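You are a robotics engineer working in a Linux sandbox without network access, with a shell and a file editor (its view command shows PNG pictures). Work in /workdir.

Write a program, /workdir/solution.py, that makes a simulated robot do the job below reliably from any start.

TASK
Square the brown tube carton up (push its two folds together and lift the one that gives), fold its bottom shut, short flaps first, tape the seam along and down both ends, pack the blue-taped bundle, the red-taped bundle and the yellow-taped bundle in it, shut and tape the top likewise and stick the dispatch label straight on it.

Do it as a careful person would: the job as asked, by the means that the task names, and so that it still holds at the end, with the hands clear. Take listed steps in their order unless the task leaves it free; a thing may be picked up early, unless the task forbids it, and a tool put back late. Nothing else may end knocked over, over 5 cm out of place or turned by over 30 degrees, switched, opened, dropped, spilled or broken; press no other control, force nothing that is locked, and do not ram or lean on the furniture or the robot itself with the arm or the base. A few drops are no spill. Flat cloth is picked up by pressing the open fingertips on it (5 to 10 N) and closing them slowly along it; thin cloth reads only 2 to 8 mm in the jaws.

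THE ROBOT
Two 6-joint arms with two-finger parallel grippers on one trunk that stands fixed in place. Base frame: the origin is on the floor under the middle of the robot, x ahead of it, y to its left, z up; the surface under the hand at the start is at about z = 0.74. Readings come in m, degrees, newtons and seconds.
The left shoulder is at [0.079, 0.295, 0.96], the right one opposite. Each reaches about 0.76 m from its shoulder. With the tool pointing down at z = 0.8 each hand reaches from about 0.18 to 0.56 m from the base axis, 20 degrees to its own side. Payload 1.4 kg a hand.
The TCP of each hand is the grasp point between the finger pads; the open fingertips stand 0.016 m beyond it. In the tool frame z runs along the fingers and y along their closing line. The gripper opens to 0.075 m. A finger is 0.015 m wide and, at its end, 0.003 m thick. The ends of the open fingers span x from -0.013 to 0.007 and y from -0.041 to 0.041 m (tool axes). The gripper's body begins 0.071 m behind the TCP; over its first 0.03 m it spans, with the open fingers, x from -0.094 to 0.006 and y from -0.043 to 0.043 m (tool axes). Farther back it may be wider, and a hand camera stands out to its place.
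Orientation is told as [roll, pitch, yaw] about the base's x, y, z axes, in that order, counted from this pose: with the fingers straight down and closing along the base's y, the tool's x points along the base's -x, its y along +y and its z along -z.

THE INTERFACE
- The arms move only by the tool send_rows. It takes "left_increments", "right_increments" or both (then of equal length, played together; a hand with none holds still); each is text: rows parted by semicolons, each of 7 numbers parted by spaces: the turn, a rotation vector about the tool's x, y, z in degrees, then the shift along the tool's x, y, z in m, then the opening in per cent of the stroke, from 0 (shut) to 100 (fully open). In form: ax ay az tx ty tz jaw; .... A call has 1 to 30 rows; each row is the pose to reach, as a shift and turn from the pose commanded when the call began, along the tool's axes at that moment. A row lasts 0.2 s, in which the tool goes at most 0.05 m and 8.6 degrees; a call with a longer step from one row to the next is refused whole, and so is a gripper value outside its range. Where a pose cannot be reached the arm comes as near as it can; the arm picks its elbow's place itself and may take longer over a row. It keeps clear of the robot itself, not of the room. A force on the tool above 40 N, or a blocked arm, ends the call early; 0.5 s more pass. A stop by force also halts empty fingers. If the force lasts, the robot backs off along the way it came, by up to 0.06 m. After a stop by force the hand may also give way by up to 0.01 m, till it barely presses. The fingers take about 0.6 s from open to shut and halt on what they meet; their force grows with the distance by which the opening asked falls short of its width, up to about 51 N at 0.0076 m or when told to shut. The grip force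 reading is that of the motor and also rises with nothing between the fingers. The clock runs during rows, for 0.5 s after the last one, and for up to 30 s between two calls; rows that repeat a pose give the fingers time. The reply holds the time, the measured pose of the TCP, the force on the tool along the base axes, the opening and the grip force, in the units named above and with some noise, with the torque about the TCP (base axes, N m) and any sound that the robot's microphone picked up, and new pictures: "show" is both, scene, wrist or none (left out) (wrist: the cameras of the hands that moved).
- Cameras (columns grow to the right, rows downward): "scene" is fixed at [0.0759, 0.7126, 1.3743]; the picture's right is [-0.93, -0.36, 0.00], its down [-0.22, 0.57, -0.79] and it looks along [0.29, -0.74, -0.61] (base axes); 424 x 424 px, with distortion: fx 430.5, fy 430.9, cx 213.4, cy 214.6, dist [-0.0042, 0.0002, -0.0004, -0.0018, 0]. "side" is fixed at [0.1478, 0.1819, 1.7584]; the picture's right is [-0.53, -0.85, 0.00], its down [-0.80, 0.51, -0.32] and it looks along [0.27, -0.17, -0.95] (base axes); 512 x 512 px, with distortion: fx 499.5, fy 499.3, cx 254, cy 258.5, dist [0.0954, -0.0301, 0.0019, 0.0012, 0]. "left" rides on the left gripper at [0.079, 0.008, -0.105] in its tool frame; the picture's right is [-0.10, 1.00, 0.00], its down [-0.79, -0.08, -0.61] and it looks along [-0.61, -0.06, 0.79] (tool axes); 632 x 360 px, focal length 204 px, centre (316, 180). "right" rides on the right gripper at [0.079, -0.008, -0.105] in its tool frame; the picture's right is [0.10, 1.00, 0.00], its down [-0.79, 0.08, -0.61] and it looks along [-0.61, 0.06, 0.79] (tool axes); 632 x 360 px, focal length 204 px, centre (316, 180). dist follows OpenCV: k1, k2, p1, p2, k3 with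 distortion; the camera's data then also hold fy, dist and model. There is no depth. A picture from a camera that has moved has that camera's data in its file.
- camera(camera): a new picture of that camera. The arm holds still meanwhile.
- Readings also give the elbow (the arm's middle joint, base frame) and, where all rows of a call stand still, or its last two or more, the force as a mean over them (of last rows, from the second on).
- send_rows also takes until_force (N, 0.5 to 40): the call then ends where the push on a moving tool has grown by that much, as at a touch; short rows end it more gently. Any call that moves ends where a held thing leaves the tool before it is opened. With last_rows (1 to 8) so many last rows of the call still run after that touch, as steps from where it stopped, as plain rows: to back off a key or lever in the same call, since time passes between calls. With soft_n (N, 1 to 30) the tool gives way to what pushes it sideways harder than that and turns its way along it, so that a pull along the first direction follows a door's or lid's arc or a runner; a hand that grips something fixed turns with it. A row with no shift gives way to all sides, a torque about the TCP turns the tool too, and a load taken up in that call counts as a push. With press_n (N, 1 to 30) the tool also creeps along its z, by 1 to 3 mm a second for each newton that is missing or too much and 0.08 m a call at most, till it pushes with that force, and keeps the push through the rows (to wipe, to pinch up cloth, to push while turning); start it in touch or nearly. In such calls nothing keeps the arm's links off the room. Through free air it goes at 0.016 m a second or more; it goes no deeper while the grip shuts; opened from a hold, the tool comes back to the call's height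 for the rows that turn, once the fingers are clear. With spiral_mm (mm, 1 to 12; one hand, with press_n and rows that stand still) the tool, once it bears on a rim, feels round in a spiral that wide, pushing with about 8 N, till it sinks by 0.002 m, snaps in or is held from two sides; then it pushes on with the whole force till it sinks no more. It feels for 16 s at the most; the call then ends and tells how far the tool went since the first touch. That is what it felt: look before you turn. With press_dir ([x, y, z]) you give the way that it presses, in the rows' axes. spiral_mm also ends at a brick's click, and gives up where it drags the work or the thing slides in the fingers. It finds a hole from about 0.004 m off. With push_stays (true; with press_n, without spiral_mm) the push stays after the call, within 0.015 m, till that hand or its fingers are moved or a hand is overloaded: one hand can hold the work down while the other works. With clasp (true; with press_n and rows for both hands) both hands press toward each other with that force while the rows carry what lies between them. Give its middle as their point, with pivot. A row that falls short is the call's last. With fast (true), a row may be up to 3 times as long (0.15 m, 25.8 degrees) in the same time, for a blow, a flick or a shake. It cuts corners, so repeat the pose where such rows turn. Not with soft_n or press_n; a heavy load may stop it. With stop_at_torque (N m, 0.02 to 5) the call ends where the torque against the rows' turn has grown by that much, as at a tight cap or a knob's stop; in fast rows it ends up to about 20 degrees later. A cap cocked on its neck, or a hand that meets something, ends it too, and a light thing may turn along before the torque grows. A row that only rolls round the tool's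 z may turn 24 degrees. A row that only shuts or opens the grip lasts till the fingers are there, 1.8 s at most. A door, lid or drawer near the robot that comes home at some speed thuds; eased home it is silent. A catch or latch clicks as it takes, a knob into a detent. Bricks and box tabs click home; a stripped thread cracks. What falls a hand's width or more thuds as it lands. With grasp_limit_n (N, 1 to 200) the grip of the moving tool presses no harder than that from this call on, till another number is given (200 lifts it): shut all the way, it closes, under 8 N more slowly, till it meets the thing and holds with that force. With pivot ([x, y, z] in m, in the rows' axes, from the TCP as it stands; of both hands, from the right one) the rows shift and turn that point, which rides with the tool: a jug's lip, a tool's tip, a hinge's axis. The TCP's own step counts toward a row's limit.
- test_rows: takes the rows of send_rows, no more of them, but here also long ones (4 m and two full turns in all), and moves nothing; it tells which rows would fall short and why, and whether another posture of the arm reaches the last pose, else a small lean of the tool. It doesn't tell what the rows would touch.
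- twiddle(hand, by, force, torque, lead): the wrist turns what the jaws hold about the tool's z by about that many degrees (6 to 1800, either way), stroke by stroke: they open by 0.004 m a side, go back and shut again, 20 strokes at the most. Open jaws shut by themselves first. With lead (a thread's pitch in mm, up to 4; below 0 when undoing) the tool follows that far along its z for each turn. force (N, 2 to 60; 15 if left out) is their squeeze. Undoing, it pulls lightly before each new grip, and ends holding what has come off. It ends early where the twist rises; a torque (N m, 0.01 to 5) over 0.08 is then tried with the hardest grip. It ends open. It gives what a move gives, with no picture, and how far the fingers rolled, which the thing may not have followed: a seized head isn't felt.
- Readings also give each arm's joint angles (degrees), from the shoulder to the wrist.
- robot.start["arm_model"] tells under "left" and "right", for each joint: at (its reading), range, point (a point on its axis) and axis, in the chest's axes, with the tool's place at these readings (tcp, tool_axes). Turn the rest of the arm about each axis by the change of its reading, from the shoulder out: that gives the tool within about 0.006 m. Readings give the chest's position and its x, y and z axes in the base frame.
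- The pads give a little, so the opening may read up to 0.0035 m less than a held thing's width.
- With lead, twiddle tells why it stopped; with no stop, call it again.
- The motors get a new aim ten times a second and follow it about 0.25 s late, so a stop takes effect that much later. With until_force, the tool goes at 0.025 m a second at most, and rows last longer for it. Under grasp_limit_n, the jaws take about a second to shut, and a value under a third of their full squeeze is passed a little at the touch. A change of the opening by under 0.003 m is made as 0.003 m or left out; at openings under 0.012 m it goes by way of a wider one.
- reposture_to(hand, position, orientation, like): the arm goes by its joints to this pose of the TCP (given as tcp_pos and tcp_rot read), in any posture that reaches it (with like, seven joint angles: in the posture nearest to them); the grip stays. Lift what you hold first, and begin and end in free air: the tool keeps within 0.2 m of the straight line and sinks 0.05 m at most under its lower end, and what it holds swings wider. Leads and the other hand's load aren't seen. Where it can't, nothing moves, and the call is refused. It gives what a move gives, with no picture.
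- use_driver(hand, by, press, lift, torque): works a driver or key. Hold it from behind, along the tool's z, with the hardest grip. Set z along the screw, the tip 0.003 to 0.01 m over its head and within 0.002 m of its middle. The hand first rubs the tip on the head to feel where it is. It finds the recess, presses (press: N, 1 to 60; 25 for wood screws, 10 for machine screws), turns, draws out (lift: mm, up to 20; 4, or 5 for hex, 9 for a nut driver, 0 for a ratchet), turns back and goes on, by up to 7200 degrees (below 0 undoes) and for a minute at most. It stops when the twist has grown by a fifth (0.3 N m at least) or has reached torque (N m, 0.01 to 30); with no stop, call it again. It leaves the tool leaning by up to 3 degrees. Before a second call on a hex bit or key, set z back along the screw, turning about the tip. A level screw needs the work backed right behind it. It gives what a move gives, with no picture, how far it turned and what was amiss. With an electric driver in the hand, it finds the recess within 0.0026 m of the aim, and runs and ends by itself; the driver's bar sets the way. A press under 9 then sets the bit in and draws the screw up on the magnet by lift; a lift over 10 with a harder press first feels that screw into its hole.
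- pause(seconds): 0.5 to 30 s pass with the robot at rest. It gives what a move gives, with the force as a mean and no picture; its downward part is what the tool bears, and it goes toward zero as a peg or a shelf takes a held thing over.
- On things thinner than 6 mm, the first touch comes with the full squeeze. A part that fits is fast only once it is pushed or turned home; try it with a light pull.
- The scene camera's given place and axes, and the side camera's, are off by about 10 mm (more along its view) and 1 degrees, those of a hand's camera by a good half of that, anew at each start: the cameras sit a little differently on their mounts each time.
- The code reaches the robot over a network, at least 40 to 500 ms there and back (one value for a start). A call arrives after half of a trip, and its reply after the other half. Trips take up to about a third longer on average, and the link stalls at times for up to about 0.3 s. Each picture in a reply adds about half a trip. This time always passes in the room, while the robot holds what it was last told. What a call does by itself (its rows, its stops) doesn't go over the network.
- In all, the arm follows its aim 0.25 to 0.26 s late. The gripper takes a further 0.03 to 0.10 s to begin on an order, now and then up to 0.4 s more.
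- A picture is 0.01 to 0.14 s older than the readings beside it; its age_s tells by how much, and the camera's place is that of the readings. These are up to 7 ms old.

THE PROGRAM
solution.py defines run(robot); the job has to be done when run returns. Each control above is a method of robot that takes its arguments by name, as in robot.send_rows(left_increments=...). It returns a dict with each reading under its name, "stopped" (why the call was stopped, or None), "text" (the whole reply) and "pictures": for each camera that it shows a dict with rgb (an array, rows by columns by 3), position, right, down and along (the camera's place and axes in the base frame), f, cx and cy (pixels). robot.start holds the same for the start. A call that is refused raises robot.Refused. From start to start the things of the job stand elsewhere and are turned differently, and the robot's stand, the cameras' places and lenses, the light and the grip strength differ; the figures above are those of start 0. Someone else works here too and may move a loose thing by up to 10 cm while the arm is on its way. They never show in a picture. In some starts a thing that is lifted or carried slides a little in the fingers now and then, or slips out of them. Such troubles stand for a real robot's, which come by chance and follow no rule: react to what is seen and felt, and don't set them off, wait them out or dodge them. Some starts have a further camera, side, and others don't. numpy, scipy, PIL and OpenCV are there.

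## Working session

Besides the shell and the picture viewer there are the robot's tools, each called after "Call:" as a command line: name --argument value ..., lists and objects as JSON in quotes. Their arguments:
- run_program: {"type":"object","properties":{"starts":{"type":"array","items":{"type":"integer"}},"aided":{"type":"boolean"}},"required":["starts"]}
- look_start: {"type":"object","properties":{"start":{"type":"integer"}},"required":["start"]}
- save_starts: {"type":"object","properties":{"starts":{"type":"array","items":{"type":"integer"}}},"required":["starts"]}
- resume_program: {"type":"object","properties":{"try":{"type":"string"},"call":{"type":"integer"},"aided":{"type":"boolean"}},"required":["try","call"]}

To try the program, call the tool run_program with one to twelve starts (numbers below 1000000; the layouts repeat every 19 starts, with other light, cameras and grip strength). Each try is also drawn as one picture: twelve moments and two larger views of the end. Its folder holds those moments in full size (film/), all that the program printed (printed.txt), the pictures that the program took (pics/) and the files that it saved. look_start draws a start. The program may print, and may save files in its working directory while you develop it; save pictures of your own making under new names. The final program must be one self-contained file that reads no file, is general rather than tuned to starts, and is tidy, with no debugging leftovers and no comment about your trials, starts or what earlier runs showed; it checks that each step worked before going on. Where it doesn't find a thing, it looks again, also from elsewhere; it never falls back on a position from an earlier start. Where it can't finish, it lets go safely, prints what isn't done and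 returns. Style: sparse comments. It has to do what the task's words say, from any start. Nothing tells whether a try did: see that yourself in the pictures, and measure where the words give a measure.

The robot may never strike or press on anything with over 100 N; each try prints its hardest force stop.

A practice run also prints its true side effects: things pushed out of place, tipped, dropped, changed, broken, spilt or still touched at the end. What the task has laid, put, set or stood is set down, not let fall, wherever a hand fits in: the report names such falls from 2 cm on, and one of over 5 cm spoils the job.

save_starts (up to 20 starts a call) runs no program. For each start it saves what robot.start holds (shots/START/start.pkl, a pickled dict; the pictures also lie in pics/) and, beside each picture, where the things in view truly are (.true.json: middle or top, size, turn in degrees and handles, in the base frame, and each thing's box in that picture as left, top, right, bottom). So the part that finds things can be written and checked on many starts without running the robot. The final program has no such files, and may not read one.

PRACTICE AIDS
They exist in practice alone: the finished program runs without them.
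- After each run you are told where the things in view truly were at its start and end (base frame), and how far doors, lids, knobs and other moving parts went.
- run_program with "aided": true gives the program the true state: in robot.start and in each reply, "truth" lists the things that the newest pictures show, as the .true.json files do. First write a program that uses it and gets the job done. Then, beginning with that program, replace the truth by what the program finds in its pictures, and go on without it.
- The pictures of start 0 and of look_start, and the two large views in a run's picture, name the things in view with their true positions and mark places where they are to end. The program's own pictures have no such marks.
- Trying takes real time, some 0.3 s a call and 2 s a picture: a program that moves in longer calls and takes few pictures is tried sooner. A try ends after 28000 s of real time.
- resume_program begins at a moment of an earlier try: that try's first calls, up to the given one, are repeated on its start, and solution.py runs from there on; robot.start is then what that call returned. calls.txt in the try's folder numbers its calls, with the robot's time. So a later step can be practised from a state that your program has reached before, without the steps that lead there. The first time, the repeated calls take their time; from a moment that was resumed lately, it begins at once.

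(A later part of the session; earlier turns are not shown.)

```bash
cd /workdir && cat src/90_packing.py src/95_run.py; cat dry.py t3.py | head -c 7000
```

```text
# ---------------------------------------------------------------- turning the carton over

class Turning(Taping):
    @plan(along=(-0.05, 0, 0.06, 8), swing=(-35, 10, 50), left_lean=(25, 50, 70), right_lean=(25, 55, 72))
    def shifting(self, carton, goal, c):
        def tip(hand, at, out=0.0):
            k, R = (3, aim(180 + c.swing, c.left_lean)) if hand == "left" else (1, aim(180, c.right_lean))
            return carton.but(at=at).wall(k) @ with_point(TIP, vec(0.004 + out, (k - 2) * c.along, -0.025), R)

        jaws, on_way = {"left": 0, "right": 90}, carton.at.blend(goal, column(0, 0.33, 0.66, 1))
        arms = [self.stance(hand, tip(hand, on_way, column(0.03, 0, 0, 0.03)), jaws[hand]) for hand in HANDS]
        bulk = carton.but(at=carton.at.blend(goal, column(0.33, 0.66, 1))).bulk()
        return SimpleNamespace(ease=least(self.ease(*arms), self.room(bulk), self.support(bulk) + 25), tip=tip,
                               ready={hand: (tip(hand, carton.at, 0.03), jaws[hand]) for hand in HANDS})

    def shift(self, goal):
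        """Slides the shut carton along between one fingertip on its far wall and two on its near wall."""
        m = self.prepare(self.shifting, goal)
        at = self.carton.at
        on_way = at.blend(goal, np.array([0, *np.linspace(0, 1, 7), 1]))
        pull = 3.0 * self.carton.sealed * unit(goal.p - at.p) * column(0, *[1] * 7, 0)
        self.move(0.06, **{hand: m.tip(hand, at, 0.004) for hand in HANDS})
        self.move(0.05, 20, **{hand: pushing(hand, m.tip(hand, on_way), pull + toward(on_way, y=3 if hand == "left" else -3)) for hand in HANDS})
        self.move(0.05, **{hand: [m.tip(hand, goal), m.tip(hand, goal, 0.03)] for hand in HANDS})
        self.place(self.carton.but(at=goal))
        self.review(HANDS, self.carton.but(at=at))

    @plan(swing=(-20, 10, 50), left_lean=(50, 65, 78), camera=EITHER, right_lean=(40, 55, 68))
    def toppling(self, carton, c):
        foot = carton.wall(3).along(CARD / 2, 0, -carton.height)

        def left(angle, height, out=0.0):
            return with_point(TIP, foot.turned(ry(angle)) @ vec(out, 0, height), foot.R @ aim(180 + c.swing, c.left_lean, 90 * sign(c.camera)))

        def right(angle, out=0.0):
            return with_point(TIP, foot.turned(ry(angle)) @ vec(-0.167 - out, 0, 0.155), foot.R @ ry(0.3 * angle) @ aim(0, c.right_lean))

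        lying = Lying(carton.at.turned(rz(180)).along(y=0.2), 90, OPEN, True)
        lefts = left(column(0, 20, 45, 80, 82), column(0.045, 0.045, 0.15, 0.155, 0.24), column(0.03, 0, 0, 0, 0))
        ease = least(self.ease(self.stance("left", lefts), self.stance("right", right(column(0, 20, 45, 45, 45), column(0.03, 0, 0, 0, 0)), 90)),
                     self.room(Box(foot, (-0.17, -0.125, 0), (0.185, 0.125, 0.17))), self.room(Box(foot, (-0.1, -0.125, 0.1), (0.12, 0.125, 0.25))),
                     self.support(Box(foot, (0, -0.11, 0), (0.185, 0.11, 0))) + 5)
        return SimpleNamespace(ease=ease, left=left, right=right, lying=lying, ready={"left": (left(0, 0.045, 0.03), 0), "right": (right(0, 0.03), 90)})

    def topple(self):
        """The right hand tips the carton over; the left first stops its foot, then catches it and lets it down."""
        m, upright = self.prepare(self.toppling), self.carton
        first = vec(0, 5, 10, 15, 20)
        self.move(0.05, left=m.left(0, 0.045, 0.003), right=m.right(0, 0.004))
        self.move(0.05, left=m.left(first, 0.045), right=m.right(first))
        self.move(0.12, left=[m.left(20, 0.045, 0.02), m.left(45, 0.15)])
        self.move(0.05, right=m.right(vec(25, 30, 35, 40, 45)))
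        self.move(0.06, left=[m.left(vec(55, 65), 0.15), m.left(vec(72, 80), 0.155), m.left(82, 0.24)])
        self.place(m.lying)
        self.review(HANDS, upright)

    def lay_down(self):
        def uses(carton):
            return [(self.toppling, carton), (self.grasping, Lying(carton.at.turned(rz(180)).along(y=0.2), 90, OPEN, True), "right")]

        if self.well_placed(uses, 10, self.shifting, self.shift, x=(0.3, 0.43, 0.6), y=(-0.32, -0.13, 0.1), yaw=(140, 178, 215)):
            self.topple()

    def turn_over(self):
        self.persist(lambda: isinstance(self.carton, Lying), self.lay_down)


# ---------------------------------------------------------------- packing

# The hand's way in: its place along the carton, its height over the table, and its shares of the lean and of the way to a slot.
WAY_IN = np.array([(-0.015, 0.265, 1, 0), (-0.015, 0.225, 1, 0), (0.004, 0.215, 0.75, 0), (0.002, 0.185, 0, 0), (0, 0.13, 0, 0),
                   (0, 0.09, 0, 0.46), (0, 0.055, 0, 1), (0, 0.036, 0, 1)])


class Packing(Turning):
    @plan(lean=(10, 20, 24), near_tilt=(3, 10, 17, 1), far_tilt=(-26, -18, -12, 1), middle_tilt=(-14, -2, 6, 1))
    def packing(self, carton, c):
        slots = (0.041, c.near_tilt), (-0.047, c.far_tilt), (-0.003, c.middle_tilt)

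        def put(slot, along, height, leant, aside):
            across, tilt = slots[slot]
            return carton.at @ Pose(vec(along, aside * across, height), rx(aside * tilt) @ aim(180, leant * c.lean))

        above = self.stance("left", put(0, *WAY_IN[[0, 2, 3]].T[..., None]))
        inside = [self.stance("left", put(slot, *WAY_IN[6:].T[..., None])) for slot in range(3)]
        ease = least(*map(self.ease, [above, *inside]), *[15 + arm.gap(carton.leaf(k), FINGERS) for arm in inside for k in range(4)])
        return SimpleNamespace(ease=ease, put=put, ready={"left": (put(0, *WAY_IN[0]), 0)})

    def put_in(self, bundle, slot):
        if self.best(self.taking, self.at[bundle.name], bundle, lean=(0, 0, 0)).ease < 5:
            self.park(bundle)
        self.lift(bundle, self.taking, bundle, lean=(0, 0, 0))
        m, meant = self.prepare(self.packing), self.grips[bundle.name]
        self.check_grip(bundle, "left")
        way = (m.put(slot, *WAY_IN.T) @ meant.inv() @ self.grips[bundle.name]).listed()
        self.move(0.06, left=way[:-1])
        self.set_down(bundle, way[-1], 62)
        self.move(0.1, left=[way[-1].along(z=-0.04), m.put(slot, 0, vec(0.14, 0.2, 0.245), vec(0, 0.25, 0.75), 0)])
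        if not self.shows_inside(bundle):
            self.look_for(bundle)
            raise Trouble("the %s is not in the carton" % bundle.name)
        self.packed.append(bundle.name)

    def advance_packing(self, bundle, slot):
        if self.carton.bulk().distance(self.at[bundle.name].p[None] + 0.03 * UP) < -0.01:
            self.stand_by(self.best(self.packing, self.carton))
            if self.shows_inside(bundle):
                del self.boxes[bundle.name]
                return self.packed.append(bundle.name)
            self.look_for(bundle)
        elif self.stands_well(lambda carton: [(self.packing, carton)], 3, **FOLDING_SPOTS):
            self.put_in(bundle, slot)

    def shows_inside(self, bundle):
        points = self.carton.at @ vec(*np.meshgrid(np.arange(-0.1, 0.1, 0.005), np.arange(-0.075, 0.076, 0.005)), 0.035)
        return (evidence(self.shoot("left"), bundle.colour, points) > 0.3).sum() > 6

    def pack(self):
        self.packed = []
        for slot, bundle in enumerate(BUNDLES):
            self.persist(lambda: bundle.name in self.packed, lambda: self.advance_packing(bundle, slot))


# ---------------------------------------------------------------- labelling

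LABEL_BALLS = np.array([(x, y, LABEL_HEIGHT - 0.008 - 0.35 * (x + 0.045), 0.016) for x in (-0.02, 0.01, 0.04) for y in (-0.024, 0, 0.024)])
NIPPED = vec(0.012 - LABEL_HALF[0], 0, 0)


class Labelling(Packing):
    @plan(swing=(-35, 0, 35, 8), lean=(58, 70, 80), camera=EITHER, end=EITHER, along=(-0.04, 0, 0.04, 8), pad_yaw=(-180, 0, 180, 0), pad_lean=(5, 35, 65))
    def labelling(self, carton, hand, c):
        place = carton.frame @ Pose(vec(c.along, 0.038, CARD / 2), rz(90 + 90 * sign(c.end)))

        def grip(lean, ahead=0.0, up=0.0):
            return with_point(TIP, NIPPED + vec(ahead, 0, up), aim(c.swing, lean, 90 * sign(c.camera)))

        def taken(back=0.0, up=0.0):
            return self.at[LABEL.name] @ grip(c.lean, -back, LABEL_HEIGHT + up)

        def laid(ahead, up, slid=Pose()):
            return place @ slid.inv() @ grip(c.lean - 5, ahead - 0.005, up)

        def pad(up):
            return place @ with_point(TIP, vec(0.025, 0, up), aim(c.pad_yaw, c.pad_lean))

        taking = self.stance(hand, taken(column(0.035, 0, 0.04), column(0.01, 0, 0.07)), 35)
        laying = self.stance(hand, laid(column(0.02, 0, -0.04), column(0.09, 0.006, 0.025)))
        ease = least(self.ease(taking, avoid=[carton.bulk()], without=[LABEL.name]), 10 + laying.gap(carton.bulk(), FINGERS),
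                     self.ease(laying, self.stance(OTHER[hand], pad(column(0.11, 0, 0)), 30)))
        return SimpleNamespace(ease=ease, grip=grip, taken=taken, laid=laid, pad=pad, place=place, ready={hand: (taken(0.035, 0.01), 35)})

    def label_shows(self, views, at):
        """The fit of a label that lies flat at about this pose, or None."""
        fit = adjust(lambda v: LABEL.shapes(at @ spot(*v, z=-LABEL_HEIGHT)), (0, 0, 0), (0.01, 0.01, 5), views, (20, 10, 5, 3))
        return fit if fit.share > 0.5 and fit.matched > 20 else None

    def label_in_hand(self, hand, flat):
        """How the drooping label is shifted and turned in the fingers."""
        def sheet(v):
            at = flat @ spot(*v[:3], z=0) @ Pose(NIPPED, ry(v[3]) @ rx(v[4]))
            edges = [at @ vec(x, vec(-1, 1) * LABEL_HALF[1], -v[5] * x * x) for x in np.linspace(-0.012, 0.102, 4)]
            return [("white", [np.vstack(pair) for pair in zip(edges, edges[1:])])]

        other = OTHER[hand]
        self.peer(other, flat.p, slope=(45, 70, 89), distance=(0.17, 0.22, 0.4), avoid=self.wary(0.03))
        fit = adjust(sheet, (0, 0, 0, 0, 0, 1), (0.004, 0.004, 5, 8, 6, 1), self.views_of_load(hand, other), (20, 10, 5, 3))
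        return spot(*fit.values[:3], z=0) if fit.share > 0.6 and fit.matched > 20 else Pose()

    def take_label(self, hand, m):
        self.stand_by(m)
        if not self.check(LABEL, hand):
            return False
        self.exact(**{hand: m.taken()})
        self.grip(hand, 0)
        self.move(0.06, **{hand: m.taken(vec(0.01, 0.04, 0.05), vec(0.015, 0.07, 0.12))})
        self.hold(hand, m.grip(m.c.lean, up=LABEL_HEIGHT), LABEL_BALLS)
        if self.label_shows(self.views_of_load(hand, hand), self.at[LABEL.name].moved(z=LABEL_HEIGHT)):
            self.hold(hand)
            return False
        self.label = "in hand"
        return True

    def lay_label(self, hand, m):
        """One hand lays the label down, far end first, and lets go of it once the other presses on it."""
        other = OTHER[hand]
        self.go(hand, m.laid(0.02, 0.09), 0.15)
        self.grip(other, 30)
        slid = self.label_in_hand(hand, self.tool(hand) @ m.grip(90).inv())
        self.go(other, m.pad(0.11))
        self.inspect(HANDS)
        m = self.suited(self.labelling, self.carton, hand, m.c)
        self.label = "laid"
        self.hold(hand)
        self.move(0.04, **{hand: m.laid(vec(0.02, 0.017, 0.012, 0.006, 0), vec(0.09, 0.06, 0.04, 0.02, 0.006), slid)})
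        self.move(0.06, **{other: [m.pad(0.03), m.pad(0.004), pushing(other, m.pad(0), -5 * UP)]})
        self.grip(hand, 20)
        self.move(0.04, **{hand: m.laid(vec(-0.025, -0.04), vec(0.012, 0.025), slid)})
        self.move(0.06, **{other: [m.pad(0.003), m.pad(0.09)]})
        self.rest(other, hand)

    def advance_label(self):
        carton = self.carton
        if self.label == "laid":
            return self.wipe(carton.frame @ self.label_place)
        if self.label == "on feeder":
            self.labeller = max(HANDS, key=lambda hand: self.best(self.labelling, carton, hand).ease)
        hand, m = self.labeller, self.best(self.labelling, carton, self.labeller, **self.label_grip)
        if self.label == "on feeder" and m.ease < 5:
            for hand in HANDS:
                goal, ease = self.best_spot(lambda at: [(self.labelling, carton.but(at=at), hand), (self.shifting, carton, at)],
                                            x=(0.3, carton.at.p[0], 0.6), y=(-0.3, carton.at.p[1], 0.25), yaw=(100, carton.at.yaw % 360, 200))
                if ease > m.ease + 5:
                    return self.shift(goal)
        if self.label == "in hand" or self.take_label(self.labeller, m):
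            self.label_grip = {name: getattr(m.c, name) for name in ("swing", "lean", "camera")}
            self.label_place = carton.frame.inv() @ m.place
            self.lay_label(self.labeller, m)

    def stick(self):
        self.label, self.label_grip = "on feeder", {}
        self.persist(lambda: self.label == "rubbed down", self.advance_label, 8)
        place = self.carton.frame @ self.label_place
        self.rest("left")
        self.peer("right", place.p, slope=(50, 75, 89), avoid=self.wary(0.03))
        fit = self.label_shows(self.shoot("right", *self.fixed), place)
        if not fit or abs(fit.values[2]) > 8:
            raise Trouble("the label does not lie straight on the carton")

    @plan(turn=(-25, 0, 25), end=EITHER, lean=(-10, 15, 45), hold_at=(-0.1, 0, 0.1, 1), hold_yaw=(-180, 0, 180, 0), hold_lean=(10, 45, 65))
    def wiping(self, carton, hand, place, c):
        def pad(along, up):
            return place @ with_point(TIP, vec(along * sign(c.end), 0, up), aim(90 - 90 * sign(c.end) + c.turn, c.lean))

        def steady(up):
            return carton.frame @ with_point(TIP, vec(c.hold_at, -0.068, up), aim(c.hold_yaw, c.hold_lean))

        arms = self.stance(hand, pad(column(0.05, 0.05, -0.05), column(0.05, 0, 0)), 75), self.stance(OTHER[hand], steady(column(0.05, 0, 0)))
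        return SimpleNamespace(ease=self.ease(*arms), pad=pad, steady=steady, ready={hand: (pad(0.045, 0.05), 25), OTHER[hand]: (steady(0.05), 0)})

    def wipe(self, place):
        """One hand steadies the carton while the other rubs the label down."""
        hand = max(HANDS, key=lambda hand: self.best(self.wiping, self.carton, hand, place).ease)
        other, m = OTHER[hand], self.best(self.wiping, self.carton, hand, place)
        self.stand_by(m)
        self.move(0.08, **{other: m.steady(0.006)})
        self.bear_down(other, m.steady(0.002))
        for jaw in (25, 70):
            self.move(0.08, jaw={hand: jaw}, **{hand: [m.pad(0.048, 0.015), m.pad(0.048, 0.003)]})
            self.move(0.05, **{hand: [pushing(hand, m.pad(vec(0.048, -0.052), 0), -4 * UP), m.pad(-0.052, 0.015)]})
        self.move(0.08, **{hand: m.pad(0.045, 0.05), other: [m.steady(0.006), m.steady(0.05)]})
        self.label = "rubbed down"

    def gun_at_home(self):
        far, turned = self.at[GUN.name].gap(self.homes[GUN.name]) if GUN.name in self.homes else (0, 0)
        return far < 0.025 and turned < 12

    def finish(self):
        self.persist(self.gun_at_home, lambda: self.turn_gun(self.homes[GUN.name]))
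        self.rest()

    def give_up(self):
        for step in (self.free_hands, self.finish):
            try:
                step()
            except (Trouble, self.robot.Refused):
                pass


# ---------------------------------------------------------------- the job

def run(robot):
    job = Labelling(robot)
    steps = [("find the things", job.survey), ("clear the work place", job.clear_table), ("square the carton up", job.square_up),
             ("stand it bottom up", job.stand_up), ("shut and tape the bottom", job.close), ("turn the carton over", job.turn_over),
             ("stand it top up", lambda: job.stand_up(job.packing)), ("pack the bundles", job.pack), ("shut and tape the top", job.close),
             ("stick the label on", job.stick), ("put the tape gun back", job.finish)]
    for k, (_, step) in enumerate(steps):
        try:
            step()
        except (Trouble, robot.Refused) as trouble:
            print("Not done: %s. Reason: %s." % ("; ".join(name for name, _ in steps[k:]), trouble))
            return job.give_up()
"""offline: plans only, truth layouts"""
from lib import *
from lay import layout
GUNS={0:(0.343,-0.448,5),3:(0.742,-0.134,53),10:(0.343,-0.498,5),11:(0.736,-0.109,50),12:(0.343,-0.598,5),14:(0.343,-0.478,5),15:(0.493,-0.498,5),16:(0.493,-0.498,5),17:(0.393,-0.498,5)}
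def world(k,cls):
    job=cls(Fake(start_of(k))); T={n:list(v.values())[0] for n,v in layout(k).items()}
    g=T.get('blue tape gun'); g=(*g['centre'][:2],g['yaw']) if g else GUNS[k]; job.note(GUN,g); F=spot(g[0],g[1],g[2]-5)
    for b in BUNDLES: t=T[b.name.replace(' ','-taped ')]; job.note(b,(*t['centre'][:2],t['yaw']+90))
    t=T['dispatch label']; job.note(LABEL,(*t['centre'][:2],t['yaw']+90))
    t=T.get('leaflet'); L=spot(*t['centre'][:2],t['yaw']+90) if t and t['centre'][0]>0.3 else F.along(0.32,0.5); L=L.along(-0.096); job.note(LEAFLET,(*L.p[:2],L.yaw))
    job.table=Box(F,(-0.21,-0.23,-1),(0.42,0.82,1)); job.boxes['walls']=[Box(F,(0.4,-2,-1),(1,2,1)),Box(F,(-2,-2,-1),(2,-0.21,1))]
    cells=PLAN+UP*TABLE; m=np.uint8((job.table.distance(cells)<0.005)|(Box(F,(-0.6,0.82,-1),(0.42,1.4,1)).distance(cells)<0.005)&(PLAN[...,0]>0.19))
    job.footing=CELL*(cv2.distanceTransform(m,cv2.DIST_L2,3)-cv2.distanceTransform(1-m,cv2.DIST_L2,3))
    t=T['brown tube carton']; job.place(Lying(spot(*t['centre'][:2],t['yaw']),2)); return job
def cs(c): return ' '.join('%s=%.3g'%(k,v) for k,v in vars(c).items() if k!='ease')
def sp(P): return '(%.2f %.2f %.0f)'%(*P.p[:2],P.yaw)
def parked(job,out):
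    for b in sorted(BUNDLES,key=lambda b:-norm(job.at[b.name].p-job.carton.at.p)):
        m=job.best(job.taking,job.at[b.name],b); goal=job.parking_place(b,m.grip)
        if goal: job.note(b,(*goal.p[:2],goal.yaw)); out.append('%s %.0f l%.0f>%s'%(b.name[0],m.ease,m.c.lean,sp(goal)))
        else: out.append('%s stays %s'%(b.name[0],[int(np.min(x)) for x in job.parking(job.at[b.name],b,m.grip)]))
PARAMS=0
def why(job,method,*given,c=None,below=15):
    """names the low scores of a plan"""
    c=c or job.best(method,*given).c; found=[]; n=[0]; cls=type(job)
    def add(name,s):
        s=np.ravel(s)
        if s.min()<below: found.append('%d:%s@%d=%.0f'%(n[0],name,s.argmin(),s.min()))
    def ball(s,b,first=0):
        d=b.distance(s.centres[...,first:-3,:])-s.radii[first:-3]; return first+d.reshape(-1,d.shape[-1]).min(0).argmin()
    def ease(*st,beside=None,touch=(),avoid=(),without=()):
        n[0]+=1
        for o in (*st[1:],beside):
            if o: add('apart',st[0].apart(o))
        for s in st:
            h=s.hand[0].upper(); q=s.q-job.offset[s.hand]; lim=np.minimum(q-LOW,HIGH-q)
            add(h+'q%d'%(1+lim.reshape(-1,6).min(0).argmin()),5+3*lim.min(-1)); add(h+'reach',4+1500*s.reach)
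            for name,g in job.boxes.items():
                if name not in ('carton',*without):
                    for i,b in enumerate(g): add('%s.%d-%s%d'%(h,ball(s,b),name.split()[0],i),s.gap(b))
            for i,b in enumerate(avoid): add('%s.%d-avoid%d'%(h,ball(s,b),i),s.gap(b))
            for i,b in enumerate((TABLE_TOP,*touch)): add('%s.%d-%s'%(h,ball(s,b,FINGERS),'touch%d'%(i-1) if i else 'table'),s.gap(b,FINGERS))
        return cls.ease(job,*st,beside=beside,touch=touch,avoid=avoid,without=without)
    def room(box,without=()):
        n[0]+=1; keep=job.boxes
        for name,g in keep.items():
            if name not in ('carton',*without): job.boxes={name:g}; add('room-'+name.split()[0],cls.room(job,box))
        job.boxes=keep; return cls.room(job,box,without)
    def support(box): add('support',15+cls.support(job,box)); return cls.support(job,box)
    job.ease,job.room,job.support=ease,room,support
    try: m=method(*given,c)
    finally: del job.ease,job.room,job.support
    return '%s %.0f %s%s'%(method.__name__,np.min(m.ease),'[%s] '%cs(c) if PARAMS else '',' '.join(sorted(found,key=lambda f:float(f.split('=')[1]))[:4]))
def resumed(run,call,cls=None):
    """the job as it stood at a checkpoint"""
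    k=int(run.split('start')[1]); job=(cls or Labelling)(Fake(start_of(k%19))); job.__dict__.update(load('runs/%s/ck_%d.pkl'%(run,call)))
    job.reply=dict(job.reply)
    for h in HANDS: job.reply[h+'_tcp_pos']=job.told[h].p; job.reply[h+'_tcp_rot']=Rotation.from_matrix(job.told[h].R@DOWN.T).as_euler('xyz',degrees=True)
    return job
def views_of(job,path):
    out=[]
    for d in load(path):
        v=object.__new__(View); v.__dict__.update(d); out.append(job.develop(v))
    return out
from dry import *
from multiprocessing import Pool
class Dry(Labelling):
    def say(s,name,method,*given,**r):
        m=s.best(method,*given,**r); s.out.append('%s %.0f'%(name,m.ease))
        if m.ease<LOWEST: s.out.append('{'+why(s,method,*given,c=m.c)+'}')
        if m.ease<-7: raise Trouble('no room')
        return m
    def free_hands(s): raise KeyError('stuck')
    def slide(s,goal): s.say('slide'+sp(goal),s.sliding,s.carton,goal); s.place(s.carton.but(at=goal))
    def crack(s): s.say('crack',s.cracking,s.carton); s.cracked=True
    def square(s): s.say('sq',s.squaring,s.carton); s.place(s.carton.but(corner=88))
    def stand(s,hand,goal):
        s.say('stand'+hand[0]+sp(goal),s.standing,s.carton,hand,goal); s.place(Carton(goal,90,OPEN,s.carton.sealed))
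    def crease(s,k): s.say('cr',s.creasing,s.carton,k); s.bend(**{SIDES[k]:52})
    def trap(s): s.say('trap',s.trapping,s.carton); s.bend(left=86,right=86,far=32)
    def roll_in(s,k,h): s.say('roll'+h[0],s.rolling,s.carton,k,h); s.bend(**{SIDES[k]:30})
    def haul(s,k,h,goal): s.say('haul%d%s'%(k,h[0])+sp(goal),s.hauling,s.carton,k,h,goal); s.place(s.carton.but(at=goal))
    def flatten(s): s.say('flat',s.flattening,s.carton); s.bend(near=50,far=50)
    def turn_gun(s,goal): s.homes.setdefault(GUN.name,s.at[GUN.name]); s.say('gun'+sp(goal),s.turning,s.at[GUN.name],goal); s.note(GUN,(*goal.p[:2],goal.yaw))
    def lift(s,th,method,*g,**r): s.say('lift',method,s.at[th.name],*g,**r)
    def lay_tape(s,lean): s.say('tape',s.taping,s.carton,lean=lean); s.place(s.carton.but(flaps=SHUT)); s.strip_whole=True
    def shift(s,goal): s.say('shift'+sp(goal),s.shifting,s.carton,goal); s.place(s.carton.but(at=goal))
    def topple(s): s.place(s.say('topple',s.toppling,s.carton).lying)
    def put_in(s,b,slot): s.say('take',s.taking,s.at[b.name],b,lean=(0,0,0)); slot or s.say('pack',s.packing,s.carton); s.packed.append(b.name); del s.boxes[b.name]
    def take_label(s,hand,m): s.say('label'+hand[0],s.labelling,s.carton,hand); return True
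    def lay_label(s,hand,m): s.label='laid'
    def wipe(s,place): s.say('wipe',s.wiping,s.carton,max(HANDS,key=lambda h:s.best(s.wiping,s.carton,h,place).ease),place); s.label='rubbed down'
    def rest(s,*a): pass
    def stick(s): s.label,s.label_grip="on feeder",{}; s.persist(lambda: s.label=="rubbed down",s.advance_label,8)
def one(k):
    t=time.time(); job=world(k,Dry); job.out=[]; parked(job,[])
    try:
        job.square_up(); job.stand_up(); job.close(); job.turn_over(); job.stand_up(job.packing); job.pack(); job.close(); job.stick(); job
```

```bash
cd /workdir && cat dev/runner.py | head -c 7000; echo ------; cat go.py; echo ------; cat t4.py; tail -8 t3.py; cat ed.py; cat rg; cat sm.py
```

```text
import traceback, os, re
def sp(P): return "(%.3f %.3f %.1f)" % (*P.p[:2], P.yaw)
def sc(c): return "%s%s c%.0f f%s" % (type(c).__name__[0], sp(c.at), c.corner, np.round(c.flaps).astype(int))
def tru(name):
    t = TRUTH.get(name); return "" if not t else "true(%.3f %.3f %.3f %.1f)" % (*t["centre"], t["yaw"])
BEFORE = {}
def changes():
    out = []
    for n, t in sorted(TRUTH.items()):
        if "now" in t and "back wall" not in n and "right wall" not in n: k, v = "".join(w[0] for w in n.split()[3:5]), np.array([t["now"]]); lim = 1.5
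        elif "yaw" in t and "inside" not in n and "leaflet" not in n: k, v = n.split()[-1][:3] if "bundle" not in n else n[0], np.array([*np.multiply(t["centre"], 1000), 2 * t["yaw"]]); lim = 2
        else: continue
        if k not in BEFORE or np.abs(BEFORE[k] - v).max() > lim:
            BEFORE[k] = v; out.append(k + ("%.0f" % v[0] if len(v) == 1 else "(%.0f %.0f %.0f %.0f)" % (*v[:3], v[3] / 2)))
    return " ".join(out)
def overlay(name, views, shapes):
    ims = []
    for v in views:
        im = np.uint8(np.clip(v.rgb[..., ::-1], 0, 255)).copy()
        for col, sol in shapes:
            s = outline(v, sol)
            if len(s):
                for p in v.project(between(np.vstack(sol), s)): cv2.circle(im, tuple(np.round(p).astype(int)), 1, (0, 255, 0), -1)
        ims.append(cv2.resize(im, None, fx=360 / im.shape[0], fy=360 / im.shape[0]))
    cv2.imwrite(name + ".jpg", np.hstack(ims))
def instrument(job, robot):
    cls = type(job); last = {}
    def wrap_(name, before=None, after=None):
        f = getattr(cls, name)
        def g(self, *a, **k):
            if before: before(name, a, k)
            t = time.process_time()
            try: r = f(self, *a, **k)
            except Trouble as e:
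                if not getattr(e, "seen", 0): log("%4d  TROUBLE in %s: %s" % (robot.n, name, str(e)[:60])); e.seen = 1
                raise
            if after: after(name, a, r, time.process_time() - t)
            return r
        setattr(cls, name, g)
    def checkpoint(name, a, k):
        log("%4d %s %s  t=%.0f" % (robot.n, name.upper(), " ".join(sp(x) if isinstance(x, Pose) else getattr(x, "name", str(x)[:20]) for x in a), robot.t))
        save("ck_%d.pkl" % robot.n, state_of(job))
    def shot(name, a, r, t): last.setdefault("v", []).extend(r)
    def fresh(name, a, k): last["v"] = []
    def fitted(name, a, r, t): last["fit"] = r; last.setdefault("shares", []).append(float(round(r.share, 2)))
    def seen(name, a, r, t):
        log("%4d   %s %s %s share %s n %d %s" % (robot.n, name, r, sc(job.carton), last.pop("shares")[-8:], last["fit"].matched, tru("brown tube carton")))
        overlay("o_%04d" % robot.n, last["v"][-4:], job.carton.shapes()); save("v_%d.pkl" % robot.n, plain(last["v"]))
    def checked(name, a, r, t):
        n = {"label": "dispatch label", "tape gun": "blue tape gun"}.get(a[0].name, a[0].name.replace(" ", "-taped "))
        log("%4d   %s %s %s %s %s" % (robot.n, name, a[0].name, r, sp(job.at[a[0].name]), tru(n)))
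        overlay("o_%04d" % robot.n, last["v"][-4:], a[0].shapes(job.at[a[0].name]))
    def gripped(name, a, r, t):
        th = a[0]; at = job.tool(th.hand) @ job.grips[th.name].inv(); n = {"tape gun": "blue tape gun"}.get(th.name, th.name.replace(" ", "-taped "))
        log("%4d   grip %s %s share %.2f n %d est %s %s tilt %s" % (robot.n, th.name, np.round(r.values * (1000, 1000, 1000, 1, 1, 1), 1), r.share, r.matched, np.round(at @ vec(0, 0, 0.029 if th is GUN else 0.0175), 3), tru(n), TRUTH.get(n, {}).get("tilt")))
        overlay("o_%04d" % robot.n, last["v"][-4:], th.shapes(at))
    def result(name, a, r, t): log("%4d   %s %s" % (robot.n, name, sp(r) if isinstance(r, Pose) else (np.round(r.values, 3), round(r.share, 2)) if hasattr(r, "values") else r), tru("dispatch label") if "label" in name else "")
    adjust_ = adjust
    def adjusted(*a, **k): r = adjust_(*a, **k); last["fits"] = last.get("fits", [])[-4:] + [r]; return r
    globals()["adjust"] = adjusted; check_grip = cls.check_grip
    def regripped(self, th, *h):
        try: return check_grip(self, th, *h)
        except Trouble:
            log("%4d   fits %s" % (robot.n, [(np.round(r.values * (1000, 1000, 1000, 1, 1, 1))[::2].tolist(), round(float(r.share), 2), int(r.matched)) for r in last["fits"] if len(r.values) == 6])); save("v_%d.pkl" % robot.n, plain(last["v"])); save("ck_%d.pkl" % robot.n, state_of(job)); raise
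    cls.check_grip = regripped
    wrap_("check_grip", fresh, gripped)
    for name in ("taped", "shows_inside", "label_shows", "label_in_hand"): wrap_(name, None, result)
    def planned(name, a, r, t): log("%4d   plan %s %.0f [%s] %.1fs" % (robot.n, a[0].__name__, r.ease, " ".join("%s=%.3g" % kv for kv in vars(r.c).items() if kv[0] != "ease"), t))
    def spotted(name, a, r, t): log("%4d   spot %s %.0f %.1fs" % (robot.n, sp(r[0]), r[1], t))
    send = cls.send
    def told(self, rows, **o):
        count = len(next(iter(rows.values()))); step = (CHUNK if last.get("drawing") or not TAPE_ONLY else 0) or count
        for i in range(0, count, step):
            try: send(self, {h: r[i:i + step] for h, r in rows.items()}, **o, **(dict(show=SHOW) if CHUNK and SHOW and not last.get("going") else {}))
            finally:
                for th in (GUN, *BUNDLES):
                    t = TRUTH.get({"tape gun": "blue tape gun"}.get(th.name, th.name.replace(" ", "-taped ")))
                    if th.name not in self.grips or not t or t["n"] != robot.n: last.pop(th.name, 0) if th.name not in self.grips else 0; continue
                    p = 1000 * (self.tool(th.hand).inv() @ np.array(t["centre"])); w = 1000 * self.width(th.hand)
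                    p0, w0 = last.setdefault(th.name, (p, w))
                    if 1.5 < abs(w - w0) < 12 or w < 10: log("%4d   SLID %s %s w%.1f -> %s w%.1f" % (robot.n, th.name, p0.round(), w0, p.round(), w)); last[th.name] = (p, w)
                if VERBOSE and last.get("drawing"):
                    g, b = TRUTH["blue tape gun"], dict(TRUTH["brown tube carton"]); b["top"] = min([b["centre"] + rz(b["yaw"]) @ (0, s, 0) for s in (0.0818, -0.0818)], key=lambda p: norm(p - self.carton.at.p)); est = self.tool("right") @ self.grips[GUN.name].inv()
                    n = est.R[:, 2]; v = np.subtract(g["centre"], g["handles"][0]); v = unit(v - n * (v @ n)); R = np.column_stack([v, np.cross(n, v), n]) @ rz(-10.38)
                    F = spot(*b["top"][:2], self.carton.at.yaw + wrap(b["yaw"] - self.carton.at.yaw, 180), self.carton.frame.p[2]); G = F.inv() @ Pose(g["centre"], R); E = self.carton.frame.inv() @ est
                    hh = lambda G: np.degrees(np.arctan2(-G.R[2, 0], -G.R[0, 0]))
                    log("%4d     true %s h%.0f n%s | est %s h%.0f | f%s" % (robot.n, np.round(1000 * (G @ ROLLER)).astype(int), hh(G), np.round(np.degrees(G.R[::2, 2])).astype(int), np.round(1000 * (E @ NOSE)).astype(int), hh(E),
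                        np.round(F.R.T @ self.felt("right", self.grips[GUN.n------
"""go.py 'stage;stage' [TRY CALL]: builds a dev solution.py"""
import os,sys,glob,base64,zlib,re,py_compile
sys.argv[1]=sys.argv[1].replace('ALL','survey;clear_table;square_up;stand_up;close;turn_over;job.stand_up(job.packing);pack;close;stick;finish')
for k in range(12,0,-1): sys.argv[1]=sys.argv[1].replace('FROM%d'%k,';'.join('survey;clear_table;square_up;stand_up;close;turn_over;job.stand_up(job.packing);pack;close;stick;finish'.split(';')[k:]))
src=''.join(open(f).read() for f in sorted(glob.glob('src/*.py'))); job=re.findall(r'^class (\w+)',src,re.M)[-1]
state,first='',0
if len(sys.argv)>2: first=int(sys.argv[3]); state=base64.b64encode(zlib.compress(open(glob.glob('runs/%s/**/ck_%d.pkl'%(sys.argv[2],first),recursive=True)[0],'rb').read())).decode()
open('solution.py','w').write(src+open('dev/dev.py').read()+open('dev/runner.py').read()+(open(os.environ['EXP']).read() if 'EXP' in os.environ else '')+'VERBOSE=%s\nCHUNK=%s\nSHOW=%r\n'%(os.environ.get('V',1),os.environ.get('CHUNK',0),os.environ.get('SHOW',''))+'JOB=%s\nSTAGES=%r\nFIRST=%d\nSTATE=%r\n'%(job,sys.argv[1].split(';'),first,state))
py_compile.compile('solution.py',doraise=True)
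------
from dry import *
import re,glob
for run,call in (('123_start0',563),('123_start10',821),('123_start10',1178),('123_start11',548),('123_start13',335),('123_start13',623),('123_start13',773),('123_start17',446),('123_start17',733),('123_start2',317),('123_start9',295)):
    job=resumed(run,call); n=min(int(f.split('_')[-1][:-4]) for f in glob.glob('runs/%s/v_[0-9]*.pkl'%run) if int(f.split('_')[-1][:-4])>call)
    job.held['right']=NOTHING
    views=views_of(job,'runs/%s/v_%d.pkl'%(run,n)); V={v.camera:v for v in views}
    L=open('runs/%s/log.txt'%run).read().split('\n'); l=[l for l in L if re.match(r' *\d+ +true \[',l) and int(l.split()[0])>call][0]
    t=[float(x.split()[1]) for x in re.findall(r'\[(.*?)\]',l.replace('[','[ '))[:3:2]]
    full=job.fit(job.carton,views,1,(20,10,5,3)); own=job.fit(full.carton,[V['left']],1,(8,5,3))
    tool=tool_at('right',job.true_joints('right',V['left'].readings['right'])); meant=job.grips[GUN.name]
    f=adjust(lambda v: GUN.shapes(tool@nudge(v)@meant.inv()),np.zeros(6),(0.006,0.002,0.005,1.5,4,1),[V['right']],(24,12,6,3))
    gun=tool@nudge(f.values*(1,0,1,0,1,0))@meant.inv()
    g=adjust(lambda v: GUN.shapes(gun.moved(*v)),np.zeros(3),(0.008,)*3,[V['left']],(14,7,4,3))
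    A=vec(-END,0,0); lat=lambda p: 1000*(full.carton.frame.inv()@p)[1]
    print(run[9:],call,'true-est %.0f'%(t[0]-t[1]),'| shares',full.shares.round(2),'own %.2f lat %.1f'%(own.share,lat(own.carton.frame@A)),'| slip',(f.values*(1000,1000,1000,1,1,1))[::2].round(1),'%.2f'%f.share,'| gun %.1f %.2f n%d'%(1000*g.values@full.carton.frame.R[:,1],g.share,g.matched),'=> %.1f'%(1000*g.values@full.carton.frame.R[:,1]-lat(own.carton.frame@A)))
    except KeyError: job.out.append('STUCK')
    o=job.out
    if SHORT: o=[x for x in o if x[0]=='{' or x=='STUCK' or '(' in x and SHORT<2 or float(x.split()[-1])<6]
    return '%d: '%k+' '.join(o)+' %.0fs'%(time.time()-t)
import os
LOWEST=int(os.environ.get('LOW',0)); SHORT=int(os.environ.get('SHORT',2))
if __name__=='__main__':
    for s in Pool(2).imap(one,[int(a) for a in sys.argv[1:]] or range(19)): print(s,flush=True)
def sub(f,a,b,n=1):
    f=[g for g in __import__('glob').glob('/workdir/src/%s*'%f)][0] if f.isdigit() else f
    s=open(f).read(); assert a in s,(f,a); open(f,'w').write(s.replace(a,b) if n==0 else s.replace(a,b,n))
def cut(f,a,b,new):
    f=[g for g in __import__('glob').glob('/workdir/src/%s*'%f)][0] if f.isdigit() else f
    s=open(f).read(); i=s.index(a); j=s.index(b,i+1) if b else len(s); open(f,'w').write(s[:i]+new+s[j:])
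#!/bin/bash
# rg RUN FROM TO [width] : the log between two calls
awk -v a=$2 -v b=$3 '{n=$1; sub(/^</,"",n); n+=0; if(n>=a&&n<=b) print}' runs/$1/log.txt | sed 's/; the commanded pose is now the measured one//; s/send_rows> //; s/  */ /g; s/\[ /[/g; s/ \]/]/g' | grep -v "${5:-^NOTHING}" | cut -c1-${4:-150}
"""sm.py BATCH: one paragraph per run"""
import sys,glob,re,os
for d in sorted(glob.glob('runs/%s*'%sys.argv[1]),key=lambda d:(len(d),d)):
    if not os.path.exists(d+'/log.txt'): continue
    out=[]
    for l in open(d+'/log.txt'):
        l=l.rstrip(); m=re.match(r' *(\d+) +([A-Z_]{3,}) ?(.*)',l)
        if m and m[2] not in ('TROUBLE','END','SLID'): out.append(m[2].lower()[:6]+('@'+m[1] if m[2] in('TAPE','STICK','CRACK','STAND','SHIFT','TOPPLE','FOLD','SLIDE','SQUARE') else ''))
        elif m: out.append('[%s %s %s]'%(m[1],m[2][0],re.sub(r'^in | +(?= )','',m[3])[:70]))
        elif re.match(r' *<\d+ ',l):
            t=re.sub(r'heard: ((rip|snap)(, )?)+$','',l.split('> ',1)[1])
            if t.strip(): out.append('<%s %s>'%(l.split()[0][1:],t[:70]))
        elif 'tape_shows False' in l or 'shows_inside False' in l: out.append('!'+l.split()[1])
    s=' '.join(x for x in out if x not in('survey','open_u','free_h','fold_n','drag')); s=re.sub(r'\b(\w+)( \1\b)+',lambda m:'%s*%d'%(m[1],len(m[0].split())),s)
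    print(d.split('start')[-1]+':',s[:int(os.environ.get('W',900))],'|',open(d+'/printed.txt').read().strip()[-200:])
```

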